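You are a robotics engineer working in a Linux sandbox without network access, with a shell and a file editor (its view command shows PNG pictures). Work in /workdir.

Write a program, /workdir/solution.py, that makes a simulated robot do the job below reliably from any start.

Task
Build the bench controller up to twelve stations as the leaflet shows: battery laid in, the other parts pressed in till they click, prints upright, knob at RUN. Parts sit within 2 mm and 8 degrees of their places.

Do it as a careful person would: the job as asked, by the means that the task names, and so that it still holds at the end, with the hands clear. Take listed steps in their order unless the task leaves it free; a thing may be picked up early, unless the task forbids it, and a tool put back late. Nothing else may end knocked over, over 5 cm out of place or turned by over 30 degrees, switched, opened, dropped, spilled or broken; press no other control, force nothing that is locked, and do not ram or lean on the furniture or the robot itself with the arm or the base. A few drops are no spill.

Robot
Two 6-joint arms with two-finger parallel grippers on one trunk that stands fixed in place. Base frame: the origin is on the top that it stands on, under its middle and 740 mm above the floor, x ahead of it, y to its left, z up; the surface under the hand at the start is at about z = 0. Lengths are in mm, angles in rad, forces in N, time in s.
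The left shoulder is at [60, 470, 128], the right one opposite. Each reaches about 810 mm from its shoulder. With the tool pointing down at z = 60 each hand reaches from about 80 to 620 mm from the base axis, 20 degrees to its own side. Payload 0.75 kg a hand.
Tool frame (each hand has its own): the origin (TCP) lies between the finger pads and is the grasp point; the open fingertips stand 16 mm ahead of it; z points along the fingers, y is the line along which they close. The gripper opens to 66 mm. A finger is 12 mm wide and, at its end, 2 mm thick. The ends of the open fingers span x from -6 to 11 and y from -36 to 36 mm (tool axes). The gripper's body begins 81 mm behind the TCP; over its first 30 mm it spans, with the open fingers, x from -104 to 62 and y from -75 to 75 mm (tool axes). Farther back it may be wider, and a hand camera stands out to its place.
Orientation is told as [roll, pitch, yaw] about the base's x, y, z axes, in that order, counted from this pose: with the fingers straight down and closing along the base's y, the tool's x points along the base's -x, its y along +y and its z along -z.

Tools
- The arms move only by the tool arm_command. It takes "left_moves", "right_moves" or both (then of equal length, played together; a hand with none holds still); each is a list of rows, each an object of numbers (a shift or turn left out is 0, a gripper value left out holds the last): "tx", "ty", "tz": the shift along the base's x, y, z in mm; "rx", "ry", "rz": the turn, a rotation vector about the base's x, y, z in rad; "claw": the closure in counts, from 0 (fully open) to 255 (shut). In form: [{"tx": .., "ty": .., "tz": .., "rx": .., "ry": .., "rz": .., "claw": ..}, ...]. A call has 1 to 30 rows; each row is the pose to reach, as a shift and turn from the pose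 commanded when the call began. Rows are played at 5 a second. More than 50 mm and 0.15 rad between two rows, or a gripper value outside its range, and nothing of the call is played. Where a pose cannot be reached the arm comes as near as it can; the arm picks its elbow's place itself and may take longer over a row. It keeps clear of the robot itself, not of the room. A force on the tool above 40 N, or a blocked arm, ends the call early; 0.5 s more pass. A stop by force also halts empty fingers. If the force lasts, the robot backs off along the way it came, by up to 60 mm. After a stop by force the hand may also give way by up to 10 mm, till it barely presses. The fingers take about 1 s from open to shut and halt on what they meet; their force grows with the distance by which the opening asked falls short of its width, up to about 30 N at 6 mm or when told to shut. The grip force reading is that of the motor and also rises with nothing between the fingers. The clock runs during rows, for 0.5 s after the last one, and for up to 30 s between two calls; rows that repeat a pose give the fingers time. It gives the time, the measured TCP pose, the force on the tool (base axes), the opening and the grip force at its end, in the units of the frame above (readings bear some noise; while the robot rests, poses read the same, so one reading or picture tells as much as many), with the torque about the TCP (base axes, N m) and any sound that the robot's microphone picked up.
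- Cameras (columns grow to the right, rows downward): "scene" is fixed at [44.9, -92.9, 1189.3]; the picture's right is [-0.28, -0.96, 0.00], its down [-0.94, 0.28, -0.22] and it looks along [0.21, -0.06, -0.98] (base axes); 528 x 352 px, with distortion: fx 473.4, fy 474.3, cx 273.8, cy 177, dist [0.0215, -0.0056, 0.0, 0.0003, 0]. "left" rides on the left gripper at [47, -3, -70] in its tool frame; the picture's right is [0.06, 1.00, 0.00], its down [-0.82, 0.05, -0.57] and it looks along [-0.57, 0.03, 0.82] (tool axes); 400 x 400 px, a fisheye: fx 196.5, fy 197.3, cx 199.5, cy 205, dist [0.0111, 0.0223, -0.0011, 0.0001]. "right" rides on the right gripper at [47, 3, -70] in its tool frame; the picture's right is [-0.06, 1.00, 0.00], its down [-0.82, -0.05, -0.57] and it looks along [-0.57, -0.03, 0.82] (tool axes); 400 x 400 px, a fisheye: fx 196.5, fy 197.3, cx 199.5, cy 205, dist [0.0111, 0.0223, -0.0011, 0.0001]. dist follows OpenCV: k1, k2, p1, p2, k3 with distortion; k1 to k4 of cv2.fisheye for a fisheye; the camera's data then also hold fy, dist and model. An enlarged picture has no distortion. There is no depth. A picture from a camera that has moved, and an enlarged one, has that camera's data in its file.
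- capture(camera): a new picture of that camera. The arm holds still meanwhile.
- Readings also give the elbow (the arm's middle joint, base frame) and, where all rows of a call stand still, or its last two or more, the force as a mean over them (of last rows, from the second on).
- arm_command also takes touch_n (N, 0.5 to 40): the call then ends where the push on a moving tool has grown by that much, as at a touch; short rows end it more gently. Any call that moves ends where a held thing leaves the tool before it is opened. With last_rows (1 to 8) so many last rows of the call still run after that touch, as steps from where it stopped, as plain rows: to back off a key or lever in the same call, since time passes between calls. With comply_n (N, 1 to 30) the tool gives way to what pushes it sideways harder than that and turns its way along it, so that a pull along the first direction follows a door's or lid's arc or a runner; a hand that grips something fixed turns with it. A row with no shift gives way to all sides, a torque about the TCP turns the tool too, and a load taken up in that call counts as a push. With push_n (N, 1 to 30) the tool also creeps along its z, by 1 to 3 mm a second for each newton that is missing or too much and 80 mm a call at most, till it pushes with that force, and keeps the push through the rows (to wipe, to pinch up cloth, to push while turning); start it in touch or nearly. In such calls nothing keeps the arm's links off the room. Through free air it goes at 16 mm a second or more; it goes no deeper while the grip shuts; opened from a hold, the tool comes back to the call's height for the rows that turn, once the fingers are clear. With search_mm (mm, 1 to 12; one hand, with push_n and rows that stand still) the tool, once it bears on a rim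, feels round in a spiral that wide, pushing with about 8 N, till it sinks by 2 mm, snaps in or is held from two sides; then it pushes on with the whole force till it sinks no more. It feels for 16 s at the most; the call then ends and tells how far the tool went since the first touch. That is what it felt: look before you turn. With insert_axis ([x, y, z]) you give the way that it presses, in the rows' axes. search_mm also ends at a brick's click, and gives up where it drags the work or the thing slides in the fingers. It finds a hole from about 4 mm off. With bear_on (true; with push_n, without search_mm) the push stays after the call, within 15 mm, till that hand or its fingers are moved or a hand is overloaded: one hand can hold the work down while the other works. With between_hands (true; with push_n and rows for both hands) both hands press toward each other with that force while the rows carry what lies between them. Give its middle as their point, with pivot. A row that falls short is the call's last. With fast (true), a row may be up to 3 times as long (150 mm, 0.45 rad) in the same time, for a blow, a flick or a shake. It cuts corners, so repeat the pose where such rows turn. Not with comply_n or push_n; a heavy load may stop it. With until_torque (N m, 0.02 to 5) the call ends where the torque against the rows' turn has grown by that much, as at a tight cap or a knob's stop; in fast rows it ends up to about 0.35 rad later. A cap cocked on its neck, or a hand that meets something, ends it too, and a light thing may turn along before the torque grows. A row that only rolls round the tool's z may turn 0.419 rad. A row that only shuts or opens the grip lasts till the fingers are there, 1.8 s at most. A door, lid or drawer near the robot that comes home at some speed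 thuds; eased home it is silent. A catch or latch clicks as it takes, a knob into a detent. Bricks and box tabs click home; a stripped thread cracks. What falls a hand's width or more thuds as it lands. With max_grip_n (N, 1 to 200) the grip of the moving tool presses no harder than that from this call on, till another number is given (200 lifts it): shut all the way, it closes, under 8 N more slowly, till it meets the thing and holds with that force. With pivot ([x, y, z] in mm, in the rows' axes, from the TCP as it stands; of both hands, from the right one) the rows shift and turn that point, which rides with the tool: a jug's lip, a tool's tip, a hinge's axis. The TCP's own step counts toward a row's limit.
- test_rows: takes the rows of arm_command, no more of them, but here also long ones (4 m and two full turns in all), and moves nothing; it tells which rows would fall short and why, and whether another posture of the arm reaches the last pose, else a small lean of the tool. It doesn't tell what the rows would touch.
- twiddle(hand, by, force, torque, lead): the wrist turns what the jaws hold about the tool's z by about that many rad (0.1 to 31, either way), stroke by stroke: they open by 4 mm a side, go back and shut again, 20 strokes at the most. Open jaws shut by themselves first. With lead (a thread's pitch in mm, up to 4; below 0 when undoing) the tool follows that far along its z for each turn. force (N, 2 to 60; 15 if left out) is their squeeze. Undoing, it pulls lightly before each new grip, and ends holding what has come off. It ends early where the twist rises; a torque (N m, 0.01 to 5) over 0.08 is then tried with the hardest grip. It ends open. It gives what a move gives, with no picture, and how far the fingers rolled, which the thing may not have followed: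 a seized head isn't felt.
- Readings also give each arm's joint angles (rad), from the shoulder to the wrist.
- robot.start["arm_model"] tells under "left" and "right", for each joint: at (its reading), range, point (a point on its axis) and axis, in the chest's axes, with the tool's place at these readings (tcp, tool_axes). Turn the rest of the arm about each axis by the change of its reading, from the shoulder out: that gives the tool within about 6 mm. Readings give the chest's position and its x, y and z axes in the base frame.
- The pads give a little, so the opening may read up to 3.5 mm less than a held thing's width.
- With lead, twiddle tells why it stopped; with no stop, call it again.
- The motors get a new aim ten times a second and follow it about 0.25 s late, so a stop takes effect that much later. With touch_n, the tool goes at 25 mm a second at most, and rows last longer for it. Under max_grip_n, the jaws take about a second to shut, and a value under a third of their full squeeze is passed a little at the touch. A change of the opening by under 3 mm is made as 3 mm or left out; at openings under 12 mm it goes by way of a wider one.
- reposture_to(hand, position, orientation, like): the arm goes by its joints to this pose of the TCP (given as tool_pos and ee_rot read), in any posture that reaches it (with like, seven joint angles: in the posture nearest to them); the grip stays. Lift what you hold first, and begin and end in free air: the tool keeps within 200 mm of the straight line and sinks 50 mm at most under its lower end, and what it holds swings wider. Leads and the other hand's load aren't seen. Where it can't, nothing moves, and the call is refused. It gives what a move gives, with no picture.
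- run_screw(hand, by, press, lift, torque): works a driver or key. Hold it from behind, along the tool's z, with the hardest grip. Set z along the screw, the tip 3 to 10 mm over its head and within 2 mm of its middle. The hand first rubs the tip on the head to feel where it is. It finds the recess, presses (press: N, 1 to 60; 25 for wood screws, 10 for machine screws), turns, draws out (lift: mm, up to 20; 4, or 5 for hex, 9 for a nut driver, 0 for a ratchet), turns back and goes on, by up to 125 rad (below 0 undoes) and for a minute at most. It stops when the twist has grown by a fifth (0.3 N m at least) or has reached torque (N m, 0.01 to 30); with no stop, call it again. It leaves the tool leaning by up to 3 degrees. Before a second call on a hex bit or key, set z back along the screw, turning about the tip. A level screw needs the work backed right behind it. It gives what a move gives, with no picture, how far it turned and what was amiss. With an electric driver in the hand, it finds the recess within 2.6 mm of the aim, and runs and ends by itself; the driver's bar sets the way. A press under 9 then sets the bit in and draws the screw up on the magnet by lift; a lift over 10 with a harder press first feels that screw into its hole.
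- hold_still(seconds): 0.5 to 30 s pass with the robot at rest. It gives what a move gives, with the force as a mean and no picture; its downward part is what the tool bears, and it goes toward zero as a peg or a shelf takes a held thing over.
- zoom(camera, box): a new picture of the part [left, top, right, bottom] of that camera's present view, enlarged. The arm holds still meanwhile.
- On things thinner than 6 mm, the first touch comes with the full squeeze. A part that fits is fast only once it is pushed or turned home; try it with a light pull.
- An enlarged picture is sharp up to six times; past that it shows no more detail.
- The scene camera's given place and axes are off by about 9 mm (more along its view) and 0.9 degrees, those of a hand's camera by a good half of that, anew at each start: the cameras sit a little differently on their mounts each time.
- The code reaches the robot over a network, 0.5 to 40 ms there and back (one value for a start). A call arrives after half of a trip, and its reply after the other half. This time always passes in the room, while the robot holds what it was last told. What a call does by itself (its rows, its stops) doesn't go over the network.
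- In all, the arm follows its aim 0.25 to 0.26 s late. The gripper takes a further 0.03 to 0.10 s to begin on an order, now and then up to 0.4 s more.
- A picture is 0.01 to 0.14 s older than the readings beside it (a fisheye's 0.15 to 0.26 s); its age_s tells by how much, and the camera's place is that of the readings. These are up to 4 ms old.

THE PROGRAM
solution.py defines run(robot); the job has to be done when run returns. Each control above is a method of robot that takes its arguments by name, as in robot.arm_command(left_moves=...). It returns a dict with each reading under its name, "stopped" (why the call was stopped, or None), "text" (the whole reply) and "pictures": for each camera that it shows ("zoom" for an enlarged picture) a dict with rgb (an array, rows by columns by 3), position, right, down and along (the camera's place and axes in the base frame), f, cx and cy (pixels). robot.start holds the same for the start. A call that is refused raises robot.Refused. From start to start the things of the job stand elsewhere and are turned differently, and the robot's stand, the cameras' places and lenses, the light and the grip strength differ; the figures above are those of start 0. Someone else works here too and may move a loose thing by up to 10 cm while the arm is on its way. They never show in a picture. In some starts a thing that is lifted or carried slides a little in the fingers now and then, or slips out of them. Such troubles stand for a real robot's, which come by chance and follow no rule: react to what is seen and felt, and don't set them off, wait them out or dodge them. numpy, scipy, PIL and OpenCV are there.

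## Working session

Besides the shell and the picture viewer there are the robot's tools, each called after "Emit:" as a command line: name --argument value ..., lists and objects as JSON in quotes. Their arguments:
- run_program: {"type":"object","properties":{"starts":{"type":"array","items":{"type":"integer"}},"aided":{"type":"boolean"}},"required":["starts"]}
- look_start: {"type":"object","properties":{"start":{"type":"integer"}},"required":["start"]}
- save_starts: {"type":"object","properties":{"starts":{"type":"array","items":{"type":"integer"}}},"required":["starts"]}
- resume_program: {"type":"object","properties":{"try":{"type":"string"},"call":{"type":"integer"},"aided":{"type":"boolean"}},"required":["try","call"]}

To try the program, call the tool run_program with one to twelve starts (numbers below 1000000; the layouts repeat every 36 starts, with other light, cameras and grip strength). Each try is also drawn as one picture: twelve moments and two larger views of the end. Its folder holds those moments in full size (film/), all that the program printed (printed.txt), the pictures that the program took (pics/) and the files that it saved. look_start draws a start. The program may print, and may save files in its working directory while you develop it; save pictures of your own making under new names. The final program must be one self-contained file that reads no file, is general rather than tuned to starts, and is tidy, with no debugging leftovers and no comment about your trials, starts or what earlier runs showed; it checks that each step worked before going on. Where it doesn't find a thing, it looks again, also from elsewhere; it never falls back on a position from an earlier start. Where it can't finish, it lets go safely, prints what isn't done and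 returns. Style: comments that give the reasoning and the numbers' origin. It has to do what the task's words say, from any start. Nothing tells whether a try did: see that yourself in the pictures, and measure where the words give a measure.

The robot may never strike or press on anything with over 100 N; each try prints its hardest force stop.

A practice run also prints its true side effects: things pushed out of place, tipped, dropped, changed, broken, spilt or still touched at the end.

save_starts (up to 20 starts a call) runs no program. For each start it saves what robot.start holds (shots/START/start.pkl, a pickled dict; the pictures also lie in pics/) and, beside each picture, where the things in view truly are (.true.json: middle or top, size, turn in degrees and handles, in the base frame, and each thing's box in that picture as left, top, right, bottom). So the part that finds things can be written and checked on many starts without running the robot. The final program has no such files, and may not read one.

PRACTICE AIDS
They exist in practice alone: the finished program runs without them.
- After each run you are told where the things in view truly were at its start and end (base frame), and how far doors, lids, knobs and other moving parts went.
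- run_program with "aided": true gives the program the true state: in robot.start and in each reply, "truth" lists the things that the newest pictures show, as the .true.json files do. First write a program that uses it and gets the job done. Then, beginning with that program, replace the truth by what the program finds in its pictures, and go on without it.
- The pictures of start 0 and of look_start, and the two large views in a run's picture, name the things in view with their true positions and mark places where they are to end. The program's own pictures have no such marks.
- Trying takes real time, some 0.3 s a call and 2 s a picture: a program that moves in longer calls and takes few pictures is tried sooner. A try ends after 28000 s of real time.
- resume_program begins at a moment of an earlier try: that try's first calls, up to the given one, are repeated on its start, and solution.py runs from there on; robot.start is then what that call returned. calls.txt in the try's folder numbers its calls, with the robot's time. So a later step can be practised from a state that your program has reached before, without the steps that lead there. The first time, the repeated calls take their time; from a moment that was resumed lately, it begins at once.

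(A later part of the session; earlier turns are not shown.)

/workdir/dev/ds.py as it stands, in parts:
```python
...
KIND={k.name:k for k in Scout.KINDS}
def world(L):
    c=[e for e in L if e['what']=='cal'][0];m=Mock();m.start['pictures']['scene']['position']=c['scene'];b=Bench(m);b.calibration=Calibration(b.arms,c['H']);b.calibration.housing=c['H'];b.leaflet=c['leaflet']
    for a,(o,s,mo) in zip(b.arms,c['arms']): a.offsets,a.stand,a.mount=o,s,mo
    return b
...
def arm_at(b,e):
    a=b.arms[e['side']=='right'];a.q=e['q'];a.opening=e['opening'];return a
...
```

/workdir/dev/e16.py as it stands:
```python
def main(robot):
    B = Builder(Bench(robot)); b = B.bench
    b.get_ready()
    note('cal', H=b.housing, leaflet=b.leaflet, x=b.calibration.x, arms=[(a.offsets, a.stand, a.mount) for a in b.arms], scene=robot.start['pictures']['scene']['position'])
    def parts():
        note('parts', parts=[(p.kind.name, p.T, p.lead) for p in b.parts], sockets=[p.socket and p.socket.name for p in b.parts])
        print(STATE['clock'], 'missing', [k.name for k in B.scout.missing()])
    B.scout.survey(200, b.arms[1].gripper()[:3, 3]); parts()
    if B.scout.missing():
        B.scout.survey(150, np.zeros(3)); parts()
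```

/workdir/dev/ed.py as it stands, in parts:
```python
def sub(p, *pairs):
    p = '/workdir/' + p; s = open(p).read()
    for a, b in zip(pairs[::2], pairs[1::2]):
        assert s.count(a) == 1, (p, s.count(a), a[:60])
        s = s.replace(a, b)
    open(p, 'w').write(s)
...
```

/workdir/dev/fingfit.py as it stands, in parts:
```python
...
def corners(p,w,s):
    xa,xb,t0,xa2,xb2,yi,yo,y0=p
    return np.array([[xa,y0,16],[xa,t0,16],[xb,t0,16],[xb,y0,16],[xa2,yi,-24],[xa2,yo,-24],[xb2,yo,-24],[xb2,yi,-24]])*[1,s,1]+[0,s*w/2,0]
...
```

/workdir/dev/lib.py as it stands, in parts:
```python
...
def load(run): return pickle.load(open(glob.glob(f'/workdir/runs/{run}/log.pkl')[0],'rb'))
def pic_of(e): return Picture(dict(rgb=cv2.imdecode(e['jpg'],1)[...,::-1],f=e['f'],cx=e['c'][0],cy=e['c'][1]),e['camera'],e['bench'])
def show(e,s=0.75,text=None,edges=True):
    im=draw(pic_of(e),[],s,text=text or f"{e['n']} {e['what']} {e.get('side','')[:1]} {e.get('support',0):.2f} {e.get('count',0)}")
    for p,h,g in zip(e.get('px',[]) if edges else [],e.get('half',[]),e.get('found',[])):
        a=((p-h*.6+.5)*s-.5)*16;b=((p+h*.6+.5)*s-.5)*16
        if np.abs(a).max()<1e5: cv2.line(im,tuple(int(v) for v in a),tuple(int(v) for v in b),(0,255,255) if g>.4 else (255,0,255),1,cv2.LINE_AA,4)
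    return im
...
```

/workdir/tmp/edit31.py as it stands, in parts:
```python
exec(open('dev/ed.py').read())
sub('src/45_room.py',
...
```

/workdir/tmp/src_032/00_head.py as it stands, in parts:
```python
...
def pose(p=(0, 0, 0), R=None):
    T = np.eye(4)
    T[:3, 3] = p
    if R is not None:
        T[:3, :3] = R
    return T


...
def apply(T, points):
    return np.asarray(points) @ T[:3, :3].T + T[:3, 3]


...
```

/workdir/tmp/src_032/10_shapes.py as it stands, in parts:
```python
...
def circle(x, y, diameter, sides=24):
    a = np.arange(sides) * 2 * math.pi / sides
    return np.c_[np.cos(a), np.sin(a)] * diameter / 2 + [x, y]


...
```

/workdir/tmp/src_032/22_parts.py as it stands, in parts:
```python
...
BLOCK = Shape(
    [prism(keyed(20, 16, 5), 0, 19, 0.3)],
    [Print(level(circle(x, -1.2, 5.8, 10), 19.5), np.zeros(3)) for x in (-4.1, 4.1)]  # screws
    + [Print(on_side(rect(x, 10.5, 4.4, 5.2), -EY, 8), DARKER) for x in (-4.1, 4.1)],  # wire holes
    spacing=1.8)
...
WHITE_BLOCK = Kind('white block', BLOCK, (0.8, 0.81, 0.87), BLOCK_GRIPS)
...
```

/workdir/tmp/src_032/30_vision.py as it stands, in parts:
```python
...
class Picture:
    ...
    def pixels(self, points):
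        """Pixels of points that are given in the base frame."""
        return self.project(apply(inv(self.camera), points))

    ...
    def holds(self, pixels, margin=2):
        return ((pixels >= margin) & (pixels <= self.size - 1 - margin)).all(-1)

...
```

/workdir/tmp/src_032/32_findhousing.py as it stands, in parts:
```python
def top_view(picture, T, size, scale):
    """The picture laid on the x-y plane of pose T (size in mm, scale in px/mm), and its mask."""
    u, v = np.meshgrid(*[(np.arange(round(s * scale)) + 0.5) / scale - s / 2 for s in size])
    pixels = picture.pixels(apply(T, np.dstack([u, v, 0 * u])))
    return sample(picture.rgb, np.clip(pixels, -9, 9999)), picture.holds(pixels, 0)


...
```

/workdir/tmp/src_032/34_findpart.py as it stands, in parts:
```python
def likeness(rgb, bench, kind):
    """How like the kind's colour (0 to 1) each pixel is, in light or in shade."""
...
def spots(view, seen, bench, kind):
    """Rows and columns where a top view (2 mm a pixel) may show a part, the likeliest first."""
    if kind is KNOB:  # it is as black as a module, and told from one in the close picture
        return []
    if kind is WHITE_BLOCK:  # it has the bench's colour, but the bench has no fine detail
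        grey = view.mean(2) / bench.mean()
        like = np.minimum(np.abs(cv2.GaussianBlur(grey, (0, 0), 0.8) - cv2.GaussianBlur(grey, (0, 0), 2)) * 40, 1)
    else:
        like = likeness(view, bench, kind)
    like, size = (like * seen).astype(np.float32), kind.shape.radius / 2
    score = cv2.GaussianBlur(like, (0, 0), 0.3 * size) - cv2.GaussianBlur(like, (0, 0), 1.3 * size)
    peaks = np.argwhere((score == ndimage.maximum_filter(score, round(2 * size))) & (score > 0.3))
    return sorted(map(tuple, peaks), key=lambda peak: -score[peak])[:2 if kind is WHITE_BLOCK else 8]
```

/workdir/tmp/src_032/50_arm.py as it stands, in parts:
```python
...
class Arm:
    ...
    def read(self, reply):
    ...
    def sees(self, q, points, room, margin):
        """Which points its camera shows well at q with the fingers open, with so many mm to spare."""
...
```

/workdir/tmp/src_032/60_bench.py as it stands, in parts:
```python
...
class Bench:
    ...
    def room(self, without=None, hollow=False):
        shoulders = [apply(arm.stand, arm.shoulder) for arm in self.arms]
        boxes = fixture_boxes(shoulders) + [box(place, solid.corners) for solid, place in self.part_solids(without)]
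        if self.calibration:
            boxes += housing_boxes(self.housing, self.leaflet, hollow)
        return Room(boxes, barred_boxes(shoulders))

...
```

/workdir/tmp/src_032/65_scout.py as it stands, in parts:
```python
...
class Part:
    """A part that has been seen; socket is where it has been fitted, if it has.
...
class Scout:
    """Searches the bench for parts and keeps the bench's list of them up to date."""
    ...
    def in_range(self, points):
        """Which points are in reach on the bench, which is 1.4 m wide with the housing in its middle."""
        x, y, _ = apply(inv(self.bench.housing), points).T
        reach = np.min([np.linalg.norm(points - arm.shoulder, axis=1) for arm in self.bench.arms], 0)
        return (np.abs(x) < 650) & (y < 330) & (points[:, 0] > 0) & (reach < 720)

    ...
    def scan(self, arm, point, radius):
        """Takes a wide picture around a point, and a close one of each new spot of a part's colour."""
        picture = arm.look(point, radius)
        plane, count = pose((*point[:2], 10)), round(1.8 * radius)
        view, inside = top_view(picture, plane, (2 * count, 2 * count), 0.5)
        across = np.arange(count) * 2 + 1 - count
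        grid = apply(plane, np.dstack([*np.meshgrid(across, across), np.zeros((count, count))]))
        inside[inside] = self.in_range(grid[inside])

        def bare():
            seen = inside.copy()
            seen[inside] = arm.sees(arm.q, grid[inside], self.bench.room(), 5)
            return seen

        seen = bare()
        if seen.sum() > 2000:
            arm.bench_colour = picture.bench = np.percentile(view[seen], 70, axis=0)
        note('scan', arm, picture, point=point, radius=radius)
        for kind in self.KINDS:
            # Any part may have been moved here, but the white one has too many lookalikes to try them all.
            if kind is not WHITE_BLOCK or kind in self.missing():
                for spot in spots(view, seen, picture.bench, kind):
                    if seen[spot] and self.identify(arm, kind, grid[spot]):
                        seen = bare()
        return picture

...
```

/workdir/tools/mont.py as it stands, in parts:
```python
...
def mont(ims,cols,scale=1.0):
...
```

```bash
cd /workdir && export OMP_NUM_THREADS=1; cat > dev/t39.py <<'E'
exec(open('/workdir/dev/ds.py').read())
ims=[]
for run in sys.argv[1:]:
    L=load(run);b=world(L);S=Scout(b)
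    W=[apply(e['T'],BLOCK.middle) for e in L if e['what']=='identify' and e['ok'] and e['name']=='white block'][0]
    print(run,W)
    for e in L:
        if e['what']=='parts' : b.parts=[Part(KIND[k],T) for k,T,_ in e['parts']]
        if e['what']=='identify':
            if e['ok']: b.parts.append(Part(KIND[e['name']],e['T']))
            if math.dist(e['point'][:2],W[:2])<25:
                print('   identify',e['n'],e['name'],e['ok'],'ev %.0f sup %.2f'%(e['ev'],e['support']),e['point']-W);ims.append(show(e,.75))
                if e['ok']:break
        if e['what']=='scan':
            a=arm_at(b,e);p=pic_of(e);point,radius=e['point'],e['radius']
            if not p.holds(p.pixels(W)):continue
            plane, count = pose((*point[:2], 10)), round(1.8 * radius)
            view, inside = top_view(p, plane, (2 * count, 2 * count), 0.5)
            across = np.arange(count) * 2 + 1 - count
            grid = apply(plane, np.dstack([*np.meshgrid(across, across), np.zeros((count, count))]))
            inside[inside] = S.in_range(grid[inside]);seen=inside.copy();seen[inside]=a.sees(a.q,grid[inside],b.room(),5)
            near=np.linalg.norm((grid-W)[...,:2],axis=2)<10
            grey = view.mean(2) / p.bench.mean()
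            like = np.minimum(np.abs(cv2.GaussianBlur(grey, (0, 0), 0.8) - cv2.GaussianBlur(grey, (0, 0), 2)) * 40, 1)
            like, size = (like * seen).astype(np.float32), BLOCK.radius / 2
            score = cv2.GaussianBlur(like, (0, 0), 0.3 * size) - cv2.GaussianBlur(like, (0, 0), 1.3 * size)
            peaks = np.argwhere((score == ndimage.maximum_filter(score, round(2 * size))) & (score > 0.2))
            peaks=sorted(map(tuple,peaks),key=lambda k:-score[k])
            print(' scan',e['n'],'seen %.2f'%(seen[near].mean() if near.any() else -1),'score %.2f'%score[near].max(initial=0),[(round(float(score[k]),2),int(seen[k]),int(math.dist(grid[k][:2],W[:2]))) for k in peaks[:7]])
            if near.any() and seen[near].mean()>.3:
              im=show(e,.75)
              for k in peaks[:6]: cv2.circle(im,tuple(int(v) for v in p.pixels(grid[k])*.75),8,(0,0,255) if score[k]>.3 else (255,0,0),1)
              ims.append(im)
cv2.imwrite('/workdir/tmp/m.png',mont(ims[:16],4))
E
python dev/t39.py 033_start400 029_start56 029_start58 024_start73 020_start37
```

```text
033_start400 [ 303.3  -376.13    8.77]
 scan 83 seen 1.00 score 0.48 [(0.6, 1, 269), (0.52, 1, 197), (0.51, 1, 206), (0.5, 1, 287), (0.48, 1, 6), (0.47, 1, 81), (0.46, 1, 247)]
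 scan 91 seen 1.00 score 0.50 [(0.56, 1, 155), (0.56, 1, 187), (0.54, 1, 170), (0.54, 1, 155), (0.5, 1, 228), (0.5, 1, 15), (0.5, 1, 3)]
 scan 94 seen 1.00 score 0.48 [(0.62, 1, 279), (0.6, 1, 272), (0.57, 1, 193), (0.55, 1, 106), (0.5, 1, 243), (0.49, 1, 191), (0.48, 1, 212)]
 scan 129 seen 1.00 score 0.45 [(0.63, 1, 274), (0.6, 1, 261), (0.57, 1, 151), (0.56, 1, 134), (0.55, 1, 195), (0.53, 1, 169), (0.53, 1, 61)]
 scan 312 seen 0.00 score 0.00 [(0.6, 1, 247), (0.59, 1, 292), (0.39, 1, 107), (0.38, 1, 208), (0.37, 1, 201), (0.37, 1, 196), (0.3, 1, 283)]
 scan 320 seen 0.16 score 0.37 [(0.55, 1, 272), (0.51, 1, 151), (0.51, 1, 188), (0.5, 1, 226), (0.48, 1, 17), (0.41, 1, 80), (0.41, 1, 109)]
 scan 340 seen 0.00 score 0.00 [(0.51, 1, 190), (0.5, 1, 276), (0.49, 1, 301), (0.45, 1, 257), (0.42, 1, 200), (0.35, 1, 182), (0.31, 1, 220)]
 scan 377 seen 0.00 score 0.00 [(0.61, 1, 193), (0.58, 1, 256), (0.54, 1, 43), (0.51, 1, 219), (0.51, 1, 208), (0.5, 1, 84), (0.48, 1, 112)]
 scan 387 seen 1.00 score 0.48 [(0.64, 1, 190), (0.62, 1, 186), (0.57, 1, 107), (0.53, 1, 87), (0.49, 1, 73), (0.48, 1, 4), (0.47, 1, 57)]
 scan 391 seen 1.00 score 0.47 [(0.61, 1, 183), (0.59, 1, 235), (0.58, 1, 192), (0.57, 1, 228), (0.57, 1, 107), (0.47, 1, 19), (0.47, 1, 3)]
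 scan 397 seen 1.00 score 0.50 [(0.52, 1, 110), (0.5, 1, 5), (0.45, 1, 131), (0.44, 1, 86), (0.42, 1, 87), (0.42, 1, 59), (0.42, 1, 76)]
   identify 399 white block True ev 74 sup 0.71 [-5.3   2.13  1.23]
029_start56 [ 401.55 -253.36    8.96]
 scan 123 seen -1.00 score 0.00 [(0.54, 1, 318), (0.51, 1, 248), (0.5, 1, 423), (0.45, 1, 364), (0.39, 1, 435), (0.37, 1, 222), (0.36, 1, 177)]
 scan 129 seen 1.00 score 0.43 [(0.58, 1, 198), (0.56, 1, 137), (0.55, 1, 71), (0.53, 1, 249), (0.51, 1, 68), (0.49, 1, 42), (0.47, 1, 149)]
 scan 142 seen 1.00 score 0.42 [(0.62, 1, 138), (0.61, 1, 129), (0.59, 1, 200), (0.58, 1, 293), (0.53, 1, 97), (0.53, 1, 127), (0.51, 1, 57)]
 scan 164 seen 0.00 score 0.00 [(0.62, 1, 272), (0.55, 1, 232), (0.51, 1, 258), (0.5, 1, 289), (0.5, 1, 282), (0.48, 1, 304)]
 scan 193 seen 0.00 score 0.00 [(0.62, 1, 268), (0.59, 1, 224), (0.55, 1, 229), (0.53, 1, 285), (0.53, 1, 280), (0.51, 1, 239), (0.51, 1, 305)]
 scan 208 seen 0.11 score 0.36 [(0.58, 1, 270), (0.55, 1, 193), (0.52, 1, 17), (0.52, 1, 244), (0.5, 1, 209), (0.45, 1, 187), (0.41, 1, 145)]
 scan 236 seen 0.00 score 0.00 [(0.57, 1, 146), (0.56, 1, 149), (0.55, 1, 238), (0.48, 1, 181), (0.45, 1, 150), (0.44, 1, 221), (0.44, 1, 266)]
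 scan 280 seen -1.00 score 0.00 [(0.56, 1, 396), (0.54, 1, 374), (0.53, 1, 386), (0.53, 1, 510), (0.48, 1, 384), (0.47, 1, 423), (0.43, 1, 434)]
 scan 304 seen 0.00 score 0.00 [(0.46, 1, 349), (0.44, 1, 208), (0.39, 1, 220), (0.31, 1, 278)]
 scan 317 seen 0.00 score 0.00 [(0.52, 1, 142), (0.51, 1, 153), (0.47, 1, 194), (0.47, 1, 165), (0.47, 1, 244), (0.45, 1, 149), (0.45, 1, 210)]
 scan 1300 seen -1.00 score 0.00 [(0.58, 1, 387), (0.46, 1, 418), (0.45, 1, 329), (0.44, 1, 349), (0.43, 1, 375)]
 scan 1327 seen 0.09 score 0.45 [(0.61, 1, 15), (0.57, 1, 144), (0.53, 1, 192), (0.53, 1, 177), (0.51, 1, 235), (0.49, 1, 232), (0.45, 1, 185)]
   identify 1331 white block True ev 59 sup 0.68 [  6.45 -13.64   1.04]
029_start58 [ 514.15 -332.18    9.15]
 scan 81 seen 1.00 score 0.48 [(0.61, 1, 174), (0.53, 1, 95), (0.53, 1, 121), (0.49, 1, 49), (0.48, 1, 3), (0.46, 1, 96), (0.45, 1, 78)]
 scan 91 seen 1.00 score 0.45 [(0.61, 1, 170), (0.6, 1, 185), (0.56, 1, 174), (0.52, 1, 92), (0.46, 1, 47), (0.45, 1, 99), (0.45, 1, 5)]
 scan 97 seen 1.00 score 0.45 [(0.63, 1, 52), (0.62, 1, 165), (0.48, 1, 96), (0.46, 1, 11)]
 scan 125 seen 0.00 score 0.00 [(0.6, 1, 177), (0.52, 1, 57), (0.49, 1, 169), (0.47, 1, 199), (0.47, 1, 137), (0.47, 1, 210), (0.47, 1, 217)]
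 scan 214 seen 0.00 score 0.00 [(0.4, 1, 323), (0.38, 1, 237), (0.33, 1, 365), (0.31, 1, 341), (0.31, 1, 287), (0.3, 1, 266), (0.29, 1, 317)]
 scan 219 seen 0.00 score 0.00 [(0.68, 1, 114), (0.38, 1, 325), (0.34, 1, 269), (0.33, 1, 341), (0.32, 1, 239)]
 scan 227 seen 1.00 score 0.49 [(0.54, 1, 93), (0.5, 1, 93), (0.49, 1, 4), (0.28, 1, 149)]
 scan 1127 seen 1.00 score 0.50 [(0.56, 1, 112), (0.53, 1, 58), (0.5, 1, 4), (0.44, 1, 104), (0.38, 1, 142), (0.38, 1, 82)]
 scan 1133 seen 1.00 score 0.48 [(0.68, 1, 115), (0.6, 1, 137), (0.48, 1, 7), (0.43, 1, 83), (0.4, 1, 55), (0.39, 1, 103)]
 scan 1145 seen 1.00 score 0.45 [(0.52, 1, 78), (0.51, 1, 79), (0.45, 1, 3)]
 scan 1152 seen 1.00 score 0.52 [(0.62, 1, 61), (0.52, 1, 9)]
 scan 1164 seen 0.76 score 0.57 [(0.61, 1, 167), (0.57, 1, 6), (0.49, 1, 82), (0.48, 1, 80), (0.48, 1, 164), (0.46, 1, 58), (0.44, 1, 124)]
   identify 1168 white block True ev 81 sup 0.67 [-2.15 -5.82  0.85]
024_start73 [ 261.07 -212.32    9.07]
 scan 87 seen 0.00 score 0.00 [(0.62, 1, 149), (0.6, 1, 155), (0.55, 1, 288), (0.54, 1, 165), (0.54, 1, 81), (0.53, 1, 92), (0.53, 1, 256)]
 scan 102 seen 1.00 score 0.49 [(0.65, 1, 76), (0.63, 1, 224), (0.56, 1, 234), (0.55, 1, 57), (0.55, 1, 207), (0.5, 1, 138), (0.5, 1, 158)]
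 scan 109 seen 1.00 score 0.57 [(0.62, 1, 183), (0.61, 1, 76), (0.57, 1, 4), (0.51, 1, 88), (0.47, 1, 87), (0.46, 1, 269), (0.45, 1, 123)]
 scan 268 seen 0.00 score 0.00 [(0.61, 1, 221), (0.55, 1, 81), (0.55, 1, 95), (0.52, 1, 164), (0.51, 1, 127), (0.5, 1, 156), (0.47, 1, 129)]
 scan 276 seen 1.00 score 0.47 [(0.62, 1, 203), (0.62, 1, 126), (0.6, 1, 49), (0.59, 1, 82), (0.57, 1, 86), (0.52, 1, 85), (0.51, 1, 207)]
 scan 286 seen 1.00 score 0.50 [(0.6, 1, 149), (0.56, 1, 240), (0.53, 1, 85), (0.52, 1, 129), (0.51, 1, 94), (0.51, 1, 167), (0.51, 1, 118)]
 scan 361 seen -1.00 score 0.00 [(0.49, 1, 425), (0.47, 1, 347), (0.46, 1, 328), (0.45, 1, 412), (0.44, 1, 294), (0.31, 1, 244), (0.29, 1, 385)]
 scan 379 seen 0.00 score 0.00 [(0.54, 1, 187), (0.44, 1, 292), (0.42, 1, 240), (0.42, 1, 220), (0.37, 1, 135), (0.33, 1, 186), (0.24, 1, 323)]
 scan 1036 seen 1.00 score 0.52 [(0.62, 1, 112), (0.61, 1, 127), (0.53, 1, 10), (0.51, 1, 71), (0.39, 1, 82), (0.36, 1, 91), (0.31, 1, 67)]
 scan 1159 seen 0.18 score 0.41 [(0.61, 1, 88), (0.57, 1, 17), (0.54, 1, 105), (0.53, 1, 128), (0.52, 1, 157), (0.5, 1, 240)]
   identify 1164 white block True ev 94 sup 0.73 [15.93 -7.68  0.93]
020_start37 [ 260.25 -211.58    8.87]
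 scan 154 seen 1.00 score 0.43 [(0.65, 1, 145), (0.61, 1, 142), (0.58, 1, 180), (0.54, 1, 84), (0.51, 1, 90), (0.5, 1, 153), (0.5, 1, 84)]
 scan 197 seen 0.00 score 0.00 [(0.57, 1, 86), (0.56, 1, 84), (0.55, 1, 108), (0.55, 1, 73), (0.53, 1, 190), (0.53, 1, 294), (0.53, 1, 153)]
 scan 203 seen 0.00 score 0.00 [(0.57, 1, 86), (0.56, 1, 106), (0.56, 1, 124), (0.54, 1, 146), (0.54, 1, 284), (0.54, 1, 153), (0.54, 1, 166)]
 scan 231 seen 0.76 score 0.44 [(0.65, 1, 224), (0.59, 1, 62), (0.58, 1, 90), (0.56, 1, 212), (0.55, 1, 169), (0.49, 1, 20), (0.47, 1, 20)]
   identify 243 white block False ev 7 sup 0.41 [-24.25  -1.42   1.13]
 scan 250 seen 1.00 score 0.57 [(0.62, 1, 55), (0.57, 1, 5), (0.53, 1, 271), (0.53, 1, 82), (0.5, 1, 92), (0.48, 1, 147), (0.47, 1, 154)]
   identify 253 white block False ev 48 sup 0.59 [ 0.75 -5.42  1.13]
 scan 266 seen 0.46 score 0.56 [(0.58, 1, 289), (0.56, 1, 9), (0.44, 1, 63), (0.41, 1, 121), (0.38, 1, 148), (0.35, 1, 81), (0.33, 1, 87)]
   identify 268 white block False ev 27 sup 0.62 [-5.25 -7.42  1.13]
 scan 823 seen 0.00 score 0.00 [(0.58, 1, 299), (0.21, 1, 105), (0.21, 1, 232)]
 scan 1060 seen 1.00 score 0.51 [(0.61, 1, 103), (0.59, 1, 118), (0.51, 1, 10), (0.49, 1, 72), (0.48, 1, 76), (0.39, 1, 88), (0.36, 1, 67)]
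 scan 1080 seen -1.00 score 0.00 [(0.29, 1, 310), (0.24, 1, 322), (0.22, 1, 334), (0.2, 1, 354)]
 scan 1189 seen 1.00 score 0.49 [(0.56, 1, 125), (0.55, 1, 69), (0.55, 1, 291), (0.54, 1, 83), (0.53, 1, 83), (0.53, 1, 164), (0.52, 1, 118)]
 scan 1233 seen 0.00 score 0.00 [(0.64, 1, 82), (0.63, 1, 184), (0.6, 1, 142), (0.56, 1, 220), (0.56, 1, 75), (0.55, 1, 108), (0.53, 1, 131)]
 scan 1242 seen 0.00 score 0.00 [(0.63, 1, 81), (0.63, 1, 129), (0.61, 1, 82), (0.61, 1, 160), (0.53, 1, 134), (0.47, 1, 67), (0.37, 1, 58)]
 scan 1245 seen 0.00 score 0.00 [(0.6, 1, 83), (0.6, 1, 131), (0.55, 1, 64), (0.37, 1, 59)]
 scan 1258 seen 0.00 score 0.00 [(0.46, 1, 87), (0.23, 1, 57)]
 scan 1423 seen 1.00 score 0.52 [(0.61, 1, 106), (0.6, 1, 121), (0.52, 1, 8), (0.52, 1, 74), (0.4, 1, 87), (0.35, 1, 81), (0.32, 1, 65)]
 scan 1443 seen -1.00 score 0.00 [(0.65, 1, 299), (0.25, 1, 336), (0.24, 1, 298)]
 scan 1513 seen 0.00 score 0.00 [(0.6, 1, 112), (0.58, 1, 360), (0.52, 1, 234), (0.52, 1, 243), (0.52, 1, 209), (0.26, 1, 180), (0.24, 1, 201)]
 scan 1533 seen 1.00 score 0.44 [(0.63, 1, 87), (0.56, 1, 126), (0.52, 1, 154), (0.52, 1, 203), (0.51, 1, 22), (0.47, 1, 133), (0.45, 1, 22)]
 scan 1539 seen 1.00 score 0.45 [(0.66, 1, 113), (0.61, 1, 212), (0.59, 1, 236), (0.58, 1, 227), (0.54, 1, 88), (0.54, 1, 91), (0.53, 1, 183)]
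 scan 1564 seen 1.00 score 0.45 [(0.61, 1, 131), (0.61, 1, 117), (0.56, 1, 82), (0.54, 1, 95), (0.49, 1, 43), (0.45, 1, 2), (0.42, 1, 21)]
 scan 1577 seen 0.00 score 0.00 [(0.59, 1, 155), (0.58, 1, 80), (0.57, 1, 100), (0.55, 1, 206), (0.55, 1, 198), (0.52, 1, 116), (0.5, 1, 157)]
   identify 1633 white block True ev 79 sup 0.62 [-4.25  8.58  1.13]
```

View /workdir/tmp/m.png

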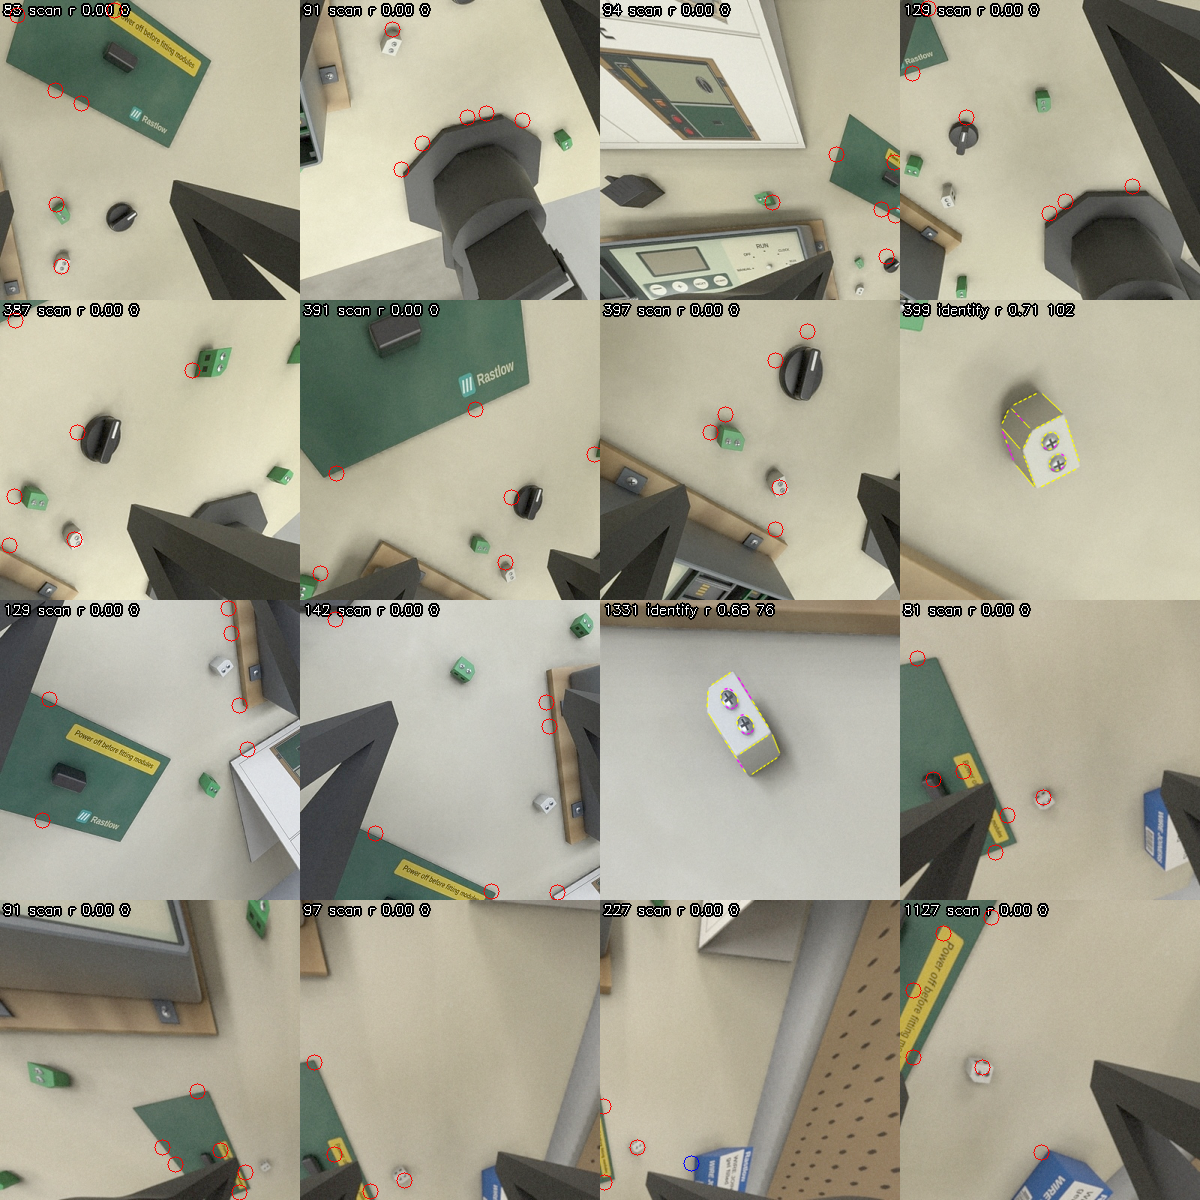

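```bash
cd /workdir && export OMP_NUM_THREADS=1; nproc; cat > dev/t40.py <<'E'
exec(open('/workdir/dev/ds.py').read())
from multiprocessing import Pool
def one(run):
    try:
        L=load(run);b=world(L);S=Scout(b)
        W=[apply(e['T'],BLOCK.middle) for e in L if e['what']=='identify' and e['ok'] and e['name']=='white block'][0]
    except Exception as ex: return []
    out=[]
    for i,e in enumerate(L):
        if e['what']=='parts':
            b.parts=[Part(KIND[k],T) for k,T,_ in e['parts'] if k!='white block']
        if e['what']=='check' and e['name']=='white block': break
        if e['what']=='scan':
            for f in L[i+1:]:
                if f['what'] in('scan','parts'):break
                if f['what']=='identify' and f['ok'] and f['name']!='white block': b.parts.append(Part(KIND[f['name']],f['T']))
            a=arm_at(b,e);p=pic_of(e);point,radius=e['point'],e['radius']
            plane, count = pose((*point[:2], 10)), round(1.8 * radius)
            view, inside = top_view(p, plane, (2 * count, 2 * count), 0.5)
            across = np.arange(count) * 2 + 1 - count
            grid = apply(plane, np.dstack([*np.meshgrid(across, across), np.zeros((count, count))]))
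            inside[inside] = S.in_range(grid[inside]);seen=inside.copy();seen[inside]=a.sees(a.q,grid[inside],b.room(),5)
            out.append(dict(run=run,n=e['n'],view=view.astype('f2'),seen=seen,bench=p.bench,at=((W-grid[0,0])[1::-1]/2)))
    return out
runs=[r.split('/')[-2] for r in sorted(glob.glob('/workdir/runs/01[6-9]*/log.pkl')+glob.glob('/workdir/runs/0[23]*/log.pkl'))]
with Pool(4) as P: D=sum(P.map(one,runs),[])
pickle.dump(D,open('/workdir/tmp/white.pkl','wb'));print(len(D),len({d['run'] for d in D}))
E
time python dev/t40.py
```

```text
1
2947 70
real	2m49.906s
user	5m20.592s
sys	0m6.532s
```

```bash
cd /workdir && export OMP_NUM_THREADS=1; cat > dev/t41.py <<'E'
exec(open('/workdir/dev/ds.py').read())
D=pickle.load(open('/workdir/tmp/white.pkl','rb'))
for d in D:
    i,j=np.round(d['at']).astype(int);n=len(d['seen'])
    d['pos']=5<=i<n-5 and 5<=j<n-5 and d['seen'][i-4:i+5,j-4:j+5].mean()>.9
D=[d for k,d in enumerate(D) if d['pos'] or k%3==0]
G=lambda x,s:cv2.GaussianBlur(x,(0,0),s)
size=BLOCK.radius/2
def peaks_of(like,seen,thr):
    like=(like*seen).astype('f4');score=G(like,.3*size)-G(like,1.3*size)
    P=np.argwhere((score==ndimage.maximum_filter(score,round(2*size)))&(score>thr))
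    return sorted([(float(score[tuple(p)]),tuple(p)) for p in P],reverse=True)
def old(view,seen,bench):
    grey=view.mean(2)/bench.mean();return np.minimum(np.abs(G(grey,.8)-G(grey,2))*40,1)
def make(erode,dark,corner,gain):
  def f(view,seen,bench):
    grey=view.mean(2)/bench.mean()
    if corner: like=np.minimum(np.sqrt(np.maximum(cv2.cornerMinEigenVal(G(grey,.6),corner),0))*gain,1)
    else: like=np.minimum(np.abs(G(grey,.8)-G(grey,2))*gain,1)
    ok=seen
    if dark:
        ok=ok&(G((likeness(view,bench,WHITE_BLOCK)*(grey>dark)).astype('f4'),1.5)>.5)
    return like*ndimage.minimum_filter(ok,erode)
  return f
def rate(f,name,thr=.2):
    R=[];F=[];S=[]
    for d in D:
        P=[p for p in peaks_of(f(d['view'].astype('f4'),d['seen'],d['bench']),d['seen'],thr) if d['seen'][p[1]]]
        hit=[k for k,p in enumerate(P) if math.dist(p[1],d['at'])<6]
        d['P']=P
        if d['pos']: R.append(hit[0] if hit else 99);S.append(P[hit[0]][0] if hit else 0);d['rank']=R[-1]
        F.append([min(sum(p[0]>t and math.dist(p[1],d['at'])>12 for p in P),3) for t in(.2,.3,.4)])
    R=np.array(R);print(name,len(R),'top1 %.2f top2 %.2f top3 %.2f any %.2f'%tuple((R<k).mean() for k in(1,2,3,99)),'score',np.percentile(S,[5,10,25,50]),'false',np.mean(F,0),flush=True)
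if __name__=='__main__':
  rate(old,'old')
  for a in[(7,0,0,40),(7,.4,0,40),(7,.4,0,25),(7,0,3,60),(7,.4,3,60),(7,.4,5,40),(5,.4,3,40)]: rate(make(*a),a)
E
time python dev/t41.py
```

```text
old 221 top1 0.19 top2 0.40 top3 0.57 any 0.91 score [0.   0.43 0.48 0.51] false [2.72 2.58 2.43]
(7, 0, 0, 40) 221 top1 0.51 top2 0.65 top3 0.77 any 0.92 score [0.   0.46 0.5  0.53] false [2.29 1.92 1.43]
(7, 0.4, 0, 40) 221 top1 0.85 top2 0.88 top3 0.89 any 0.89 score [0.   0.   0.5  0.54] false [2.19 1.25 0.36]
(7, 0.4, 0, 25) 221 top1 0.93 top2 0.95 top3 0.95 any 0.95 score [0.   0.5  0.53 0.56] false [1.36 0.33 0.09]
(7, 0, 3, 60) 221 top1 0.61 top2 0.80 top3 0.85 any 0.88 score [0.   0.   0.45 0.51] false [2.3  1.38 0.76]
(7, 0.4, 3, 60) 221 top1 0.86 top2 0.89 top3 0.90 any 0.90 score [0.   0.   0.48 0.52] false [2.02 0.69 0.15]
(7, 0.4, 5, 40) 221 top1 0.79 top2 0.82 top3 0.82 any 0.82 score [0.   0.   0.46 0.52] false [1.78 0.67 0.17]
(5, 0.4, 3, 40) 221 top1 0.93 top2 0.94 top3 0.94 any 0.94 score [0.   0.49 0.53 0.56] false [1.29 0.28 0.06]
real	1m14.242s
user	1m9.587s
sys	0m3.690s
```

```bash
cd /workdir && export OMP_NUM_THREADS=1; cat > tmp/v.py <<'E'
__name__='x'
exec(open('/workdir/dev/t41.py').read())
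for a in[(7,.4,0,20),(7,.4,0,16),(7,.4,0,12),(5,.4,0,16),(7,.3,0,16),(7,.5,0,16),(5,.4,3,28),(5,.3,3,28),(7,.35,0,20)]: rate(make(*a),a)
bad=[d for d in D if d['pos'] and d['rank']>0][:12]+[d for d in D if any(p[0]>.35 and math.dist(p[1],d['at'])>12 for p in d['P'])][::4][:12]
ims=[]
for d in bad:
    im=np.ascontiguousarray((d['view'].astype('f4')*np.where(d['seen'],1.2,.7)[...,None]).clip(0,255).astype('u1')[...,::-1]);s=300/len(im);im=cv2.resize(im,(300,300))
    cv2.circle(im,tuple(int(v*s) for v in d['at'][::-1]),14,(0,255,0),1)
    for sc,p in d['P'][:3]:
        cv2.circle(im,(int(p[1]*s),int(p[0]*s)),9,(0,0,255),1);cv2.putText(im,'%.2f'%sc,(int(p[1]*s)+10,int(p[0]*s)),0,.35,(0,0,255))
    ims.append(im)
cv2.imwrite('/workdir/tmp/m.png',mont(ims[:16],4))
E
time python tmp/v.py
```

```text
(7, 0.4, 0, 20) 221 top1 0.95 top2 0.95 top3 0.95 any 0.95 score [0.38 0.5  0.53 0.56] false [0.84 0.16 0.07]
(7, 0.4, 0, 16) 221 top1 0.95 top2 0.95 top3 0.95 any 0.95 score [0.34 0.49 0.52 0.55] false [0.38 0.11 0.06]
(7, 0.4, 0, 12) 221 top1 0.96 top2 0.96 top3 0.96 any 0.96 score [0.39 0.44 0.48 0.52] false [0.17 0.09 0.04]
(5, 0.4, 0, 16) 221 top1 0.96 top2 0.97 top3 0.97 any 0.97 score [0.46 0.5  0.52 0.54] false [1.56 0.33 0.09]
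(7, 0.3, 0, 16) 221 top1 0.94 top2 0.95 top3 0.95 any 0.95 score [0.42 0.49 0.52 0.55] false [0.58 0.14 0.07]
(7, 0.5, 0, 16) 221 top1 0.97 top2 0.97 top3 0.97 any 0.97 score [0.4  0.46 0.51 0.54] false [0.27 0.1  0.05]
(5, 0.4, 3, 28) 221 top1 0.95 top2 0.96 top3 0.96 any 0.96 score [0.5  0.55 0.57 0.6 ] false [0.43 0.08 0.03]
(5, 0.3, 3, 28) 221 top1 0.95 top2 0.96 top3 0.96 any 0.96 score [0.5  0.54 0.57 0.59] false [0.55 0.11 0.04]
(7, 0.35, 0, 20) 221 top1 0.94 top2 0.95 top3 0.95 any 0.95 score [0.   0.5  0.53 0.56] false [0.96 0.2  0.08]
real	1m40.861s
user	1m35.195s
sys	0m5.137s
```

View /workdir/tmp/m.png

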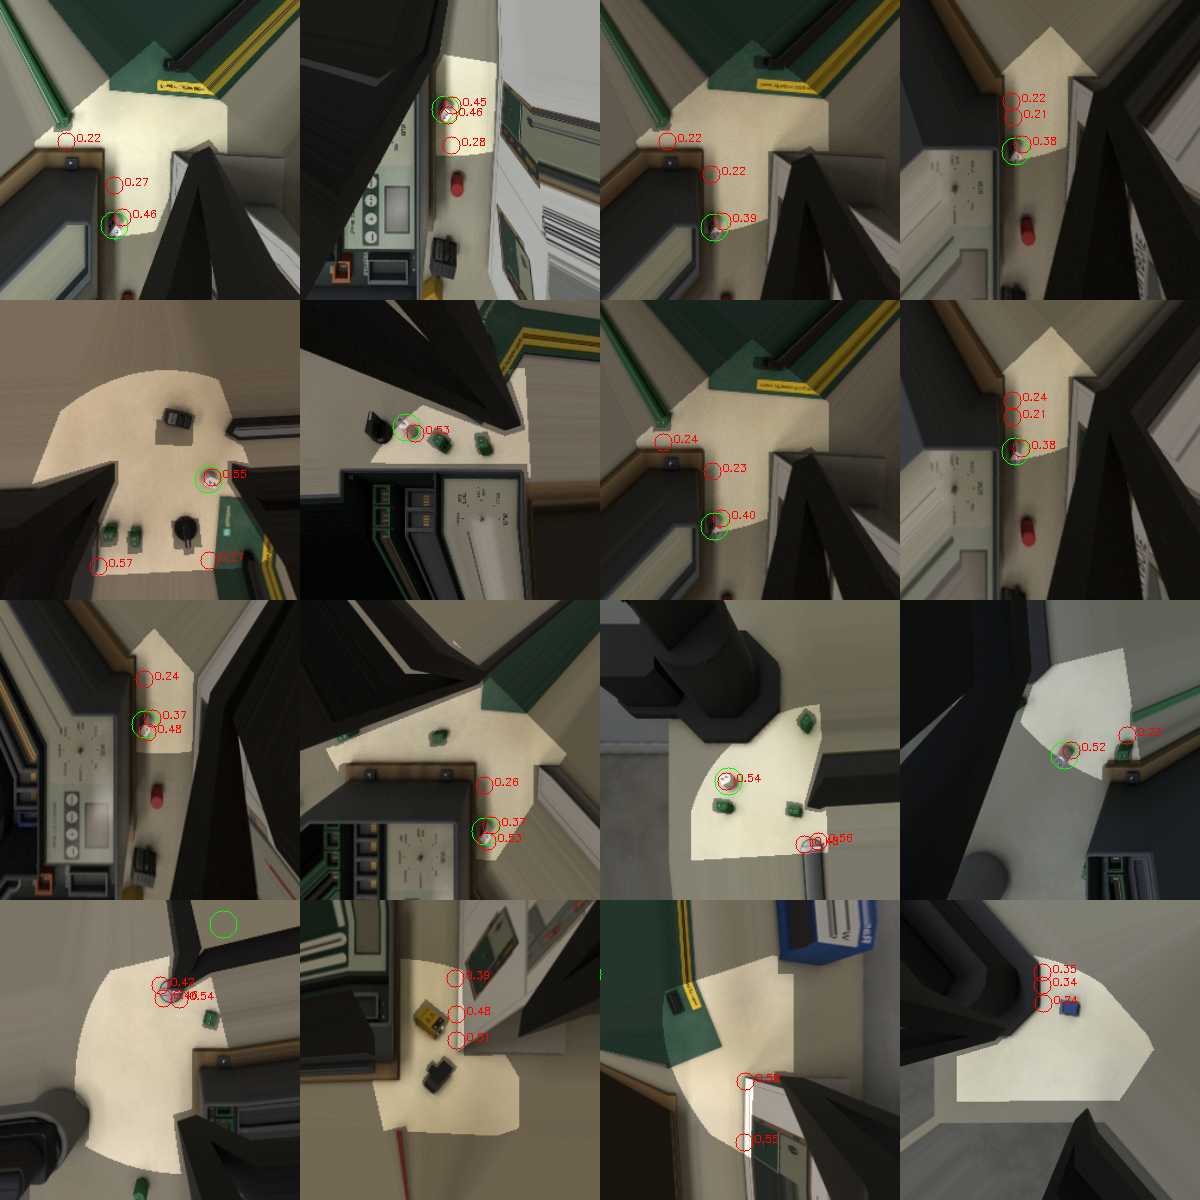

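```bash
cd /workdir && export OMP_NUM_THREADS=1; python - <<'E'
exec(open('dev/ed.py').read())
sub('src/34_findpart.py','''    if kind is WHITE_BLOCK:  # it has the bench's colour, but the bench has no fine detail
        grey = view.mean(2) / bench.mean()
        like = np.minimum(np.abs(cv2.GaussianBlur(grey, (0, 0), 0.8) - cv2.GaussianBlur(grey, (0, 0), 2)) * 40, 1)
    else:
        like = likeness(view, bench, kind)
''','''    like = likeness(view, bench, kind)
    if kind is WHITE_BLOCK:
        # It has the bench's colour, but the bench has no corners. Those of dark or coloured things
        # would outshine its own, so 4 mm around these and around all that is hidden don't count.
        grey = (view.mean(2) / bench.mean()).astype(np.float32)
        pale = ndimage.minimum_filter(seen & (cv2.GaussianBlur(like * (grey > 0.35), (0, 0), 1.5) > 0.5), 5)
        like = pale * np.sqrt(np.clip(800 * cv2.cornerMinEigenVal(cv2.GaussianBlur(grey, (0, 0), 0.6), 3), 0, 1))
''','[:2 if kind is WHITE_BLOCK else 8]','[:8]')
sub('src/65_scout.py','''            # Any part may have been moved here, but the white one has too many lookalikes to try them all.
''','''            # Any part may have been moved here; only the white one is too easily mistaken to try for a second.
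''')
E
cat > tmp/v.py <<'E'
__name__='x'
exec(open('/workdir/dev/t41.py').read())
R=[];F=[]
for d in D:
    P=[p for p in spots(d['view'].astype('f4'),d['seen'],d['bench'],WHITE_BLOCK) if d['seen'][p]]
    if d['pos']: R.append(min([math.dist(p,d['at'])*2 for p in P]+[99]))
    F.append(sum(math.dist(p,d['at'])>12 for p in P))
print(np.sort(R)[-20:],np.bincount(F))
E
python tmp/v.py; dev/final.sh tmp/final_034.py; cat src/*.py dev/harness.py dev/e16.py > solution.py
```

```text
[ 9.97 10.12 10.12 10.28 10.37 10.44 10.59 10.91 11.11 11.13 11.51 12.6  12.65 14.09 15.17 15.75 17.33 17.45 17.69 20.46] [1038   74   11    3    1    0    1]
undefined set()
unused ['_', '__init__', 'run', 'vote']
longest 119 lines 2297
```

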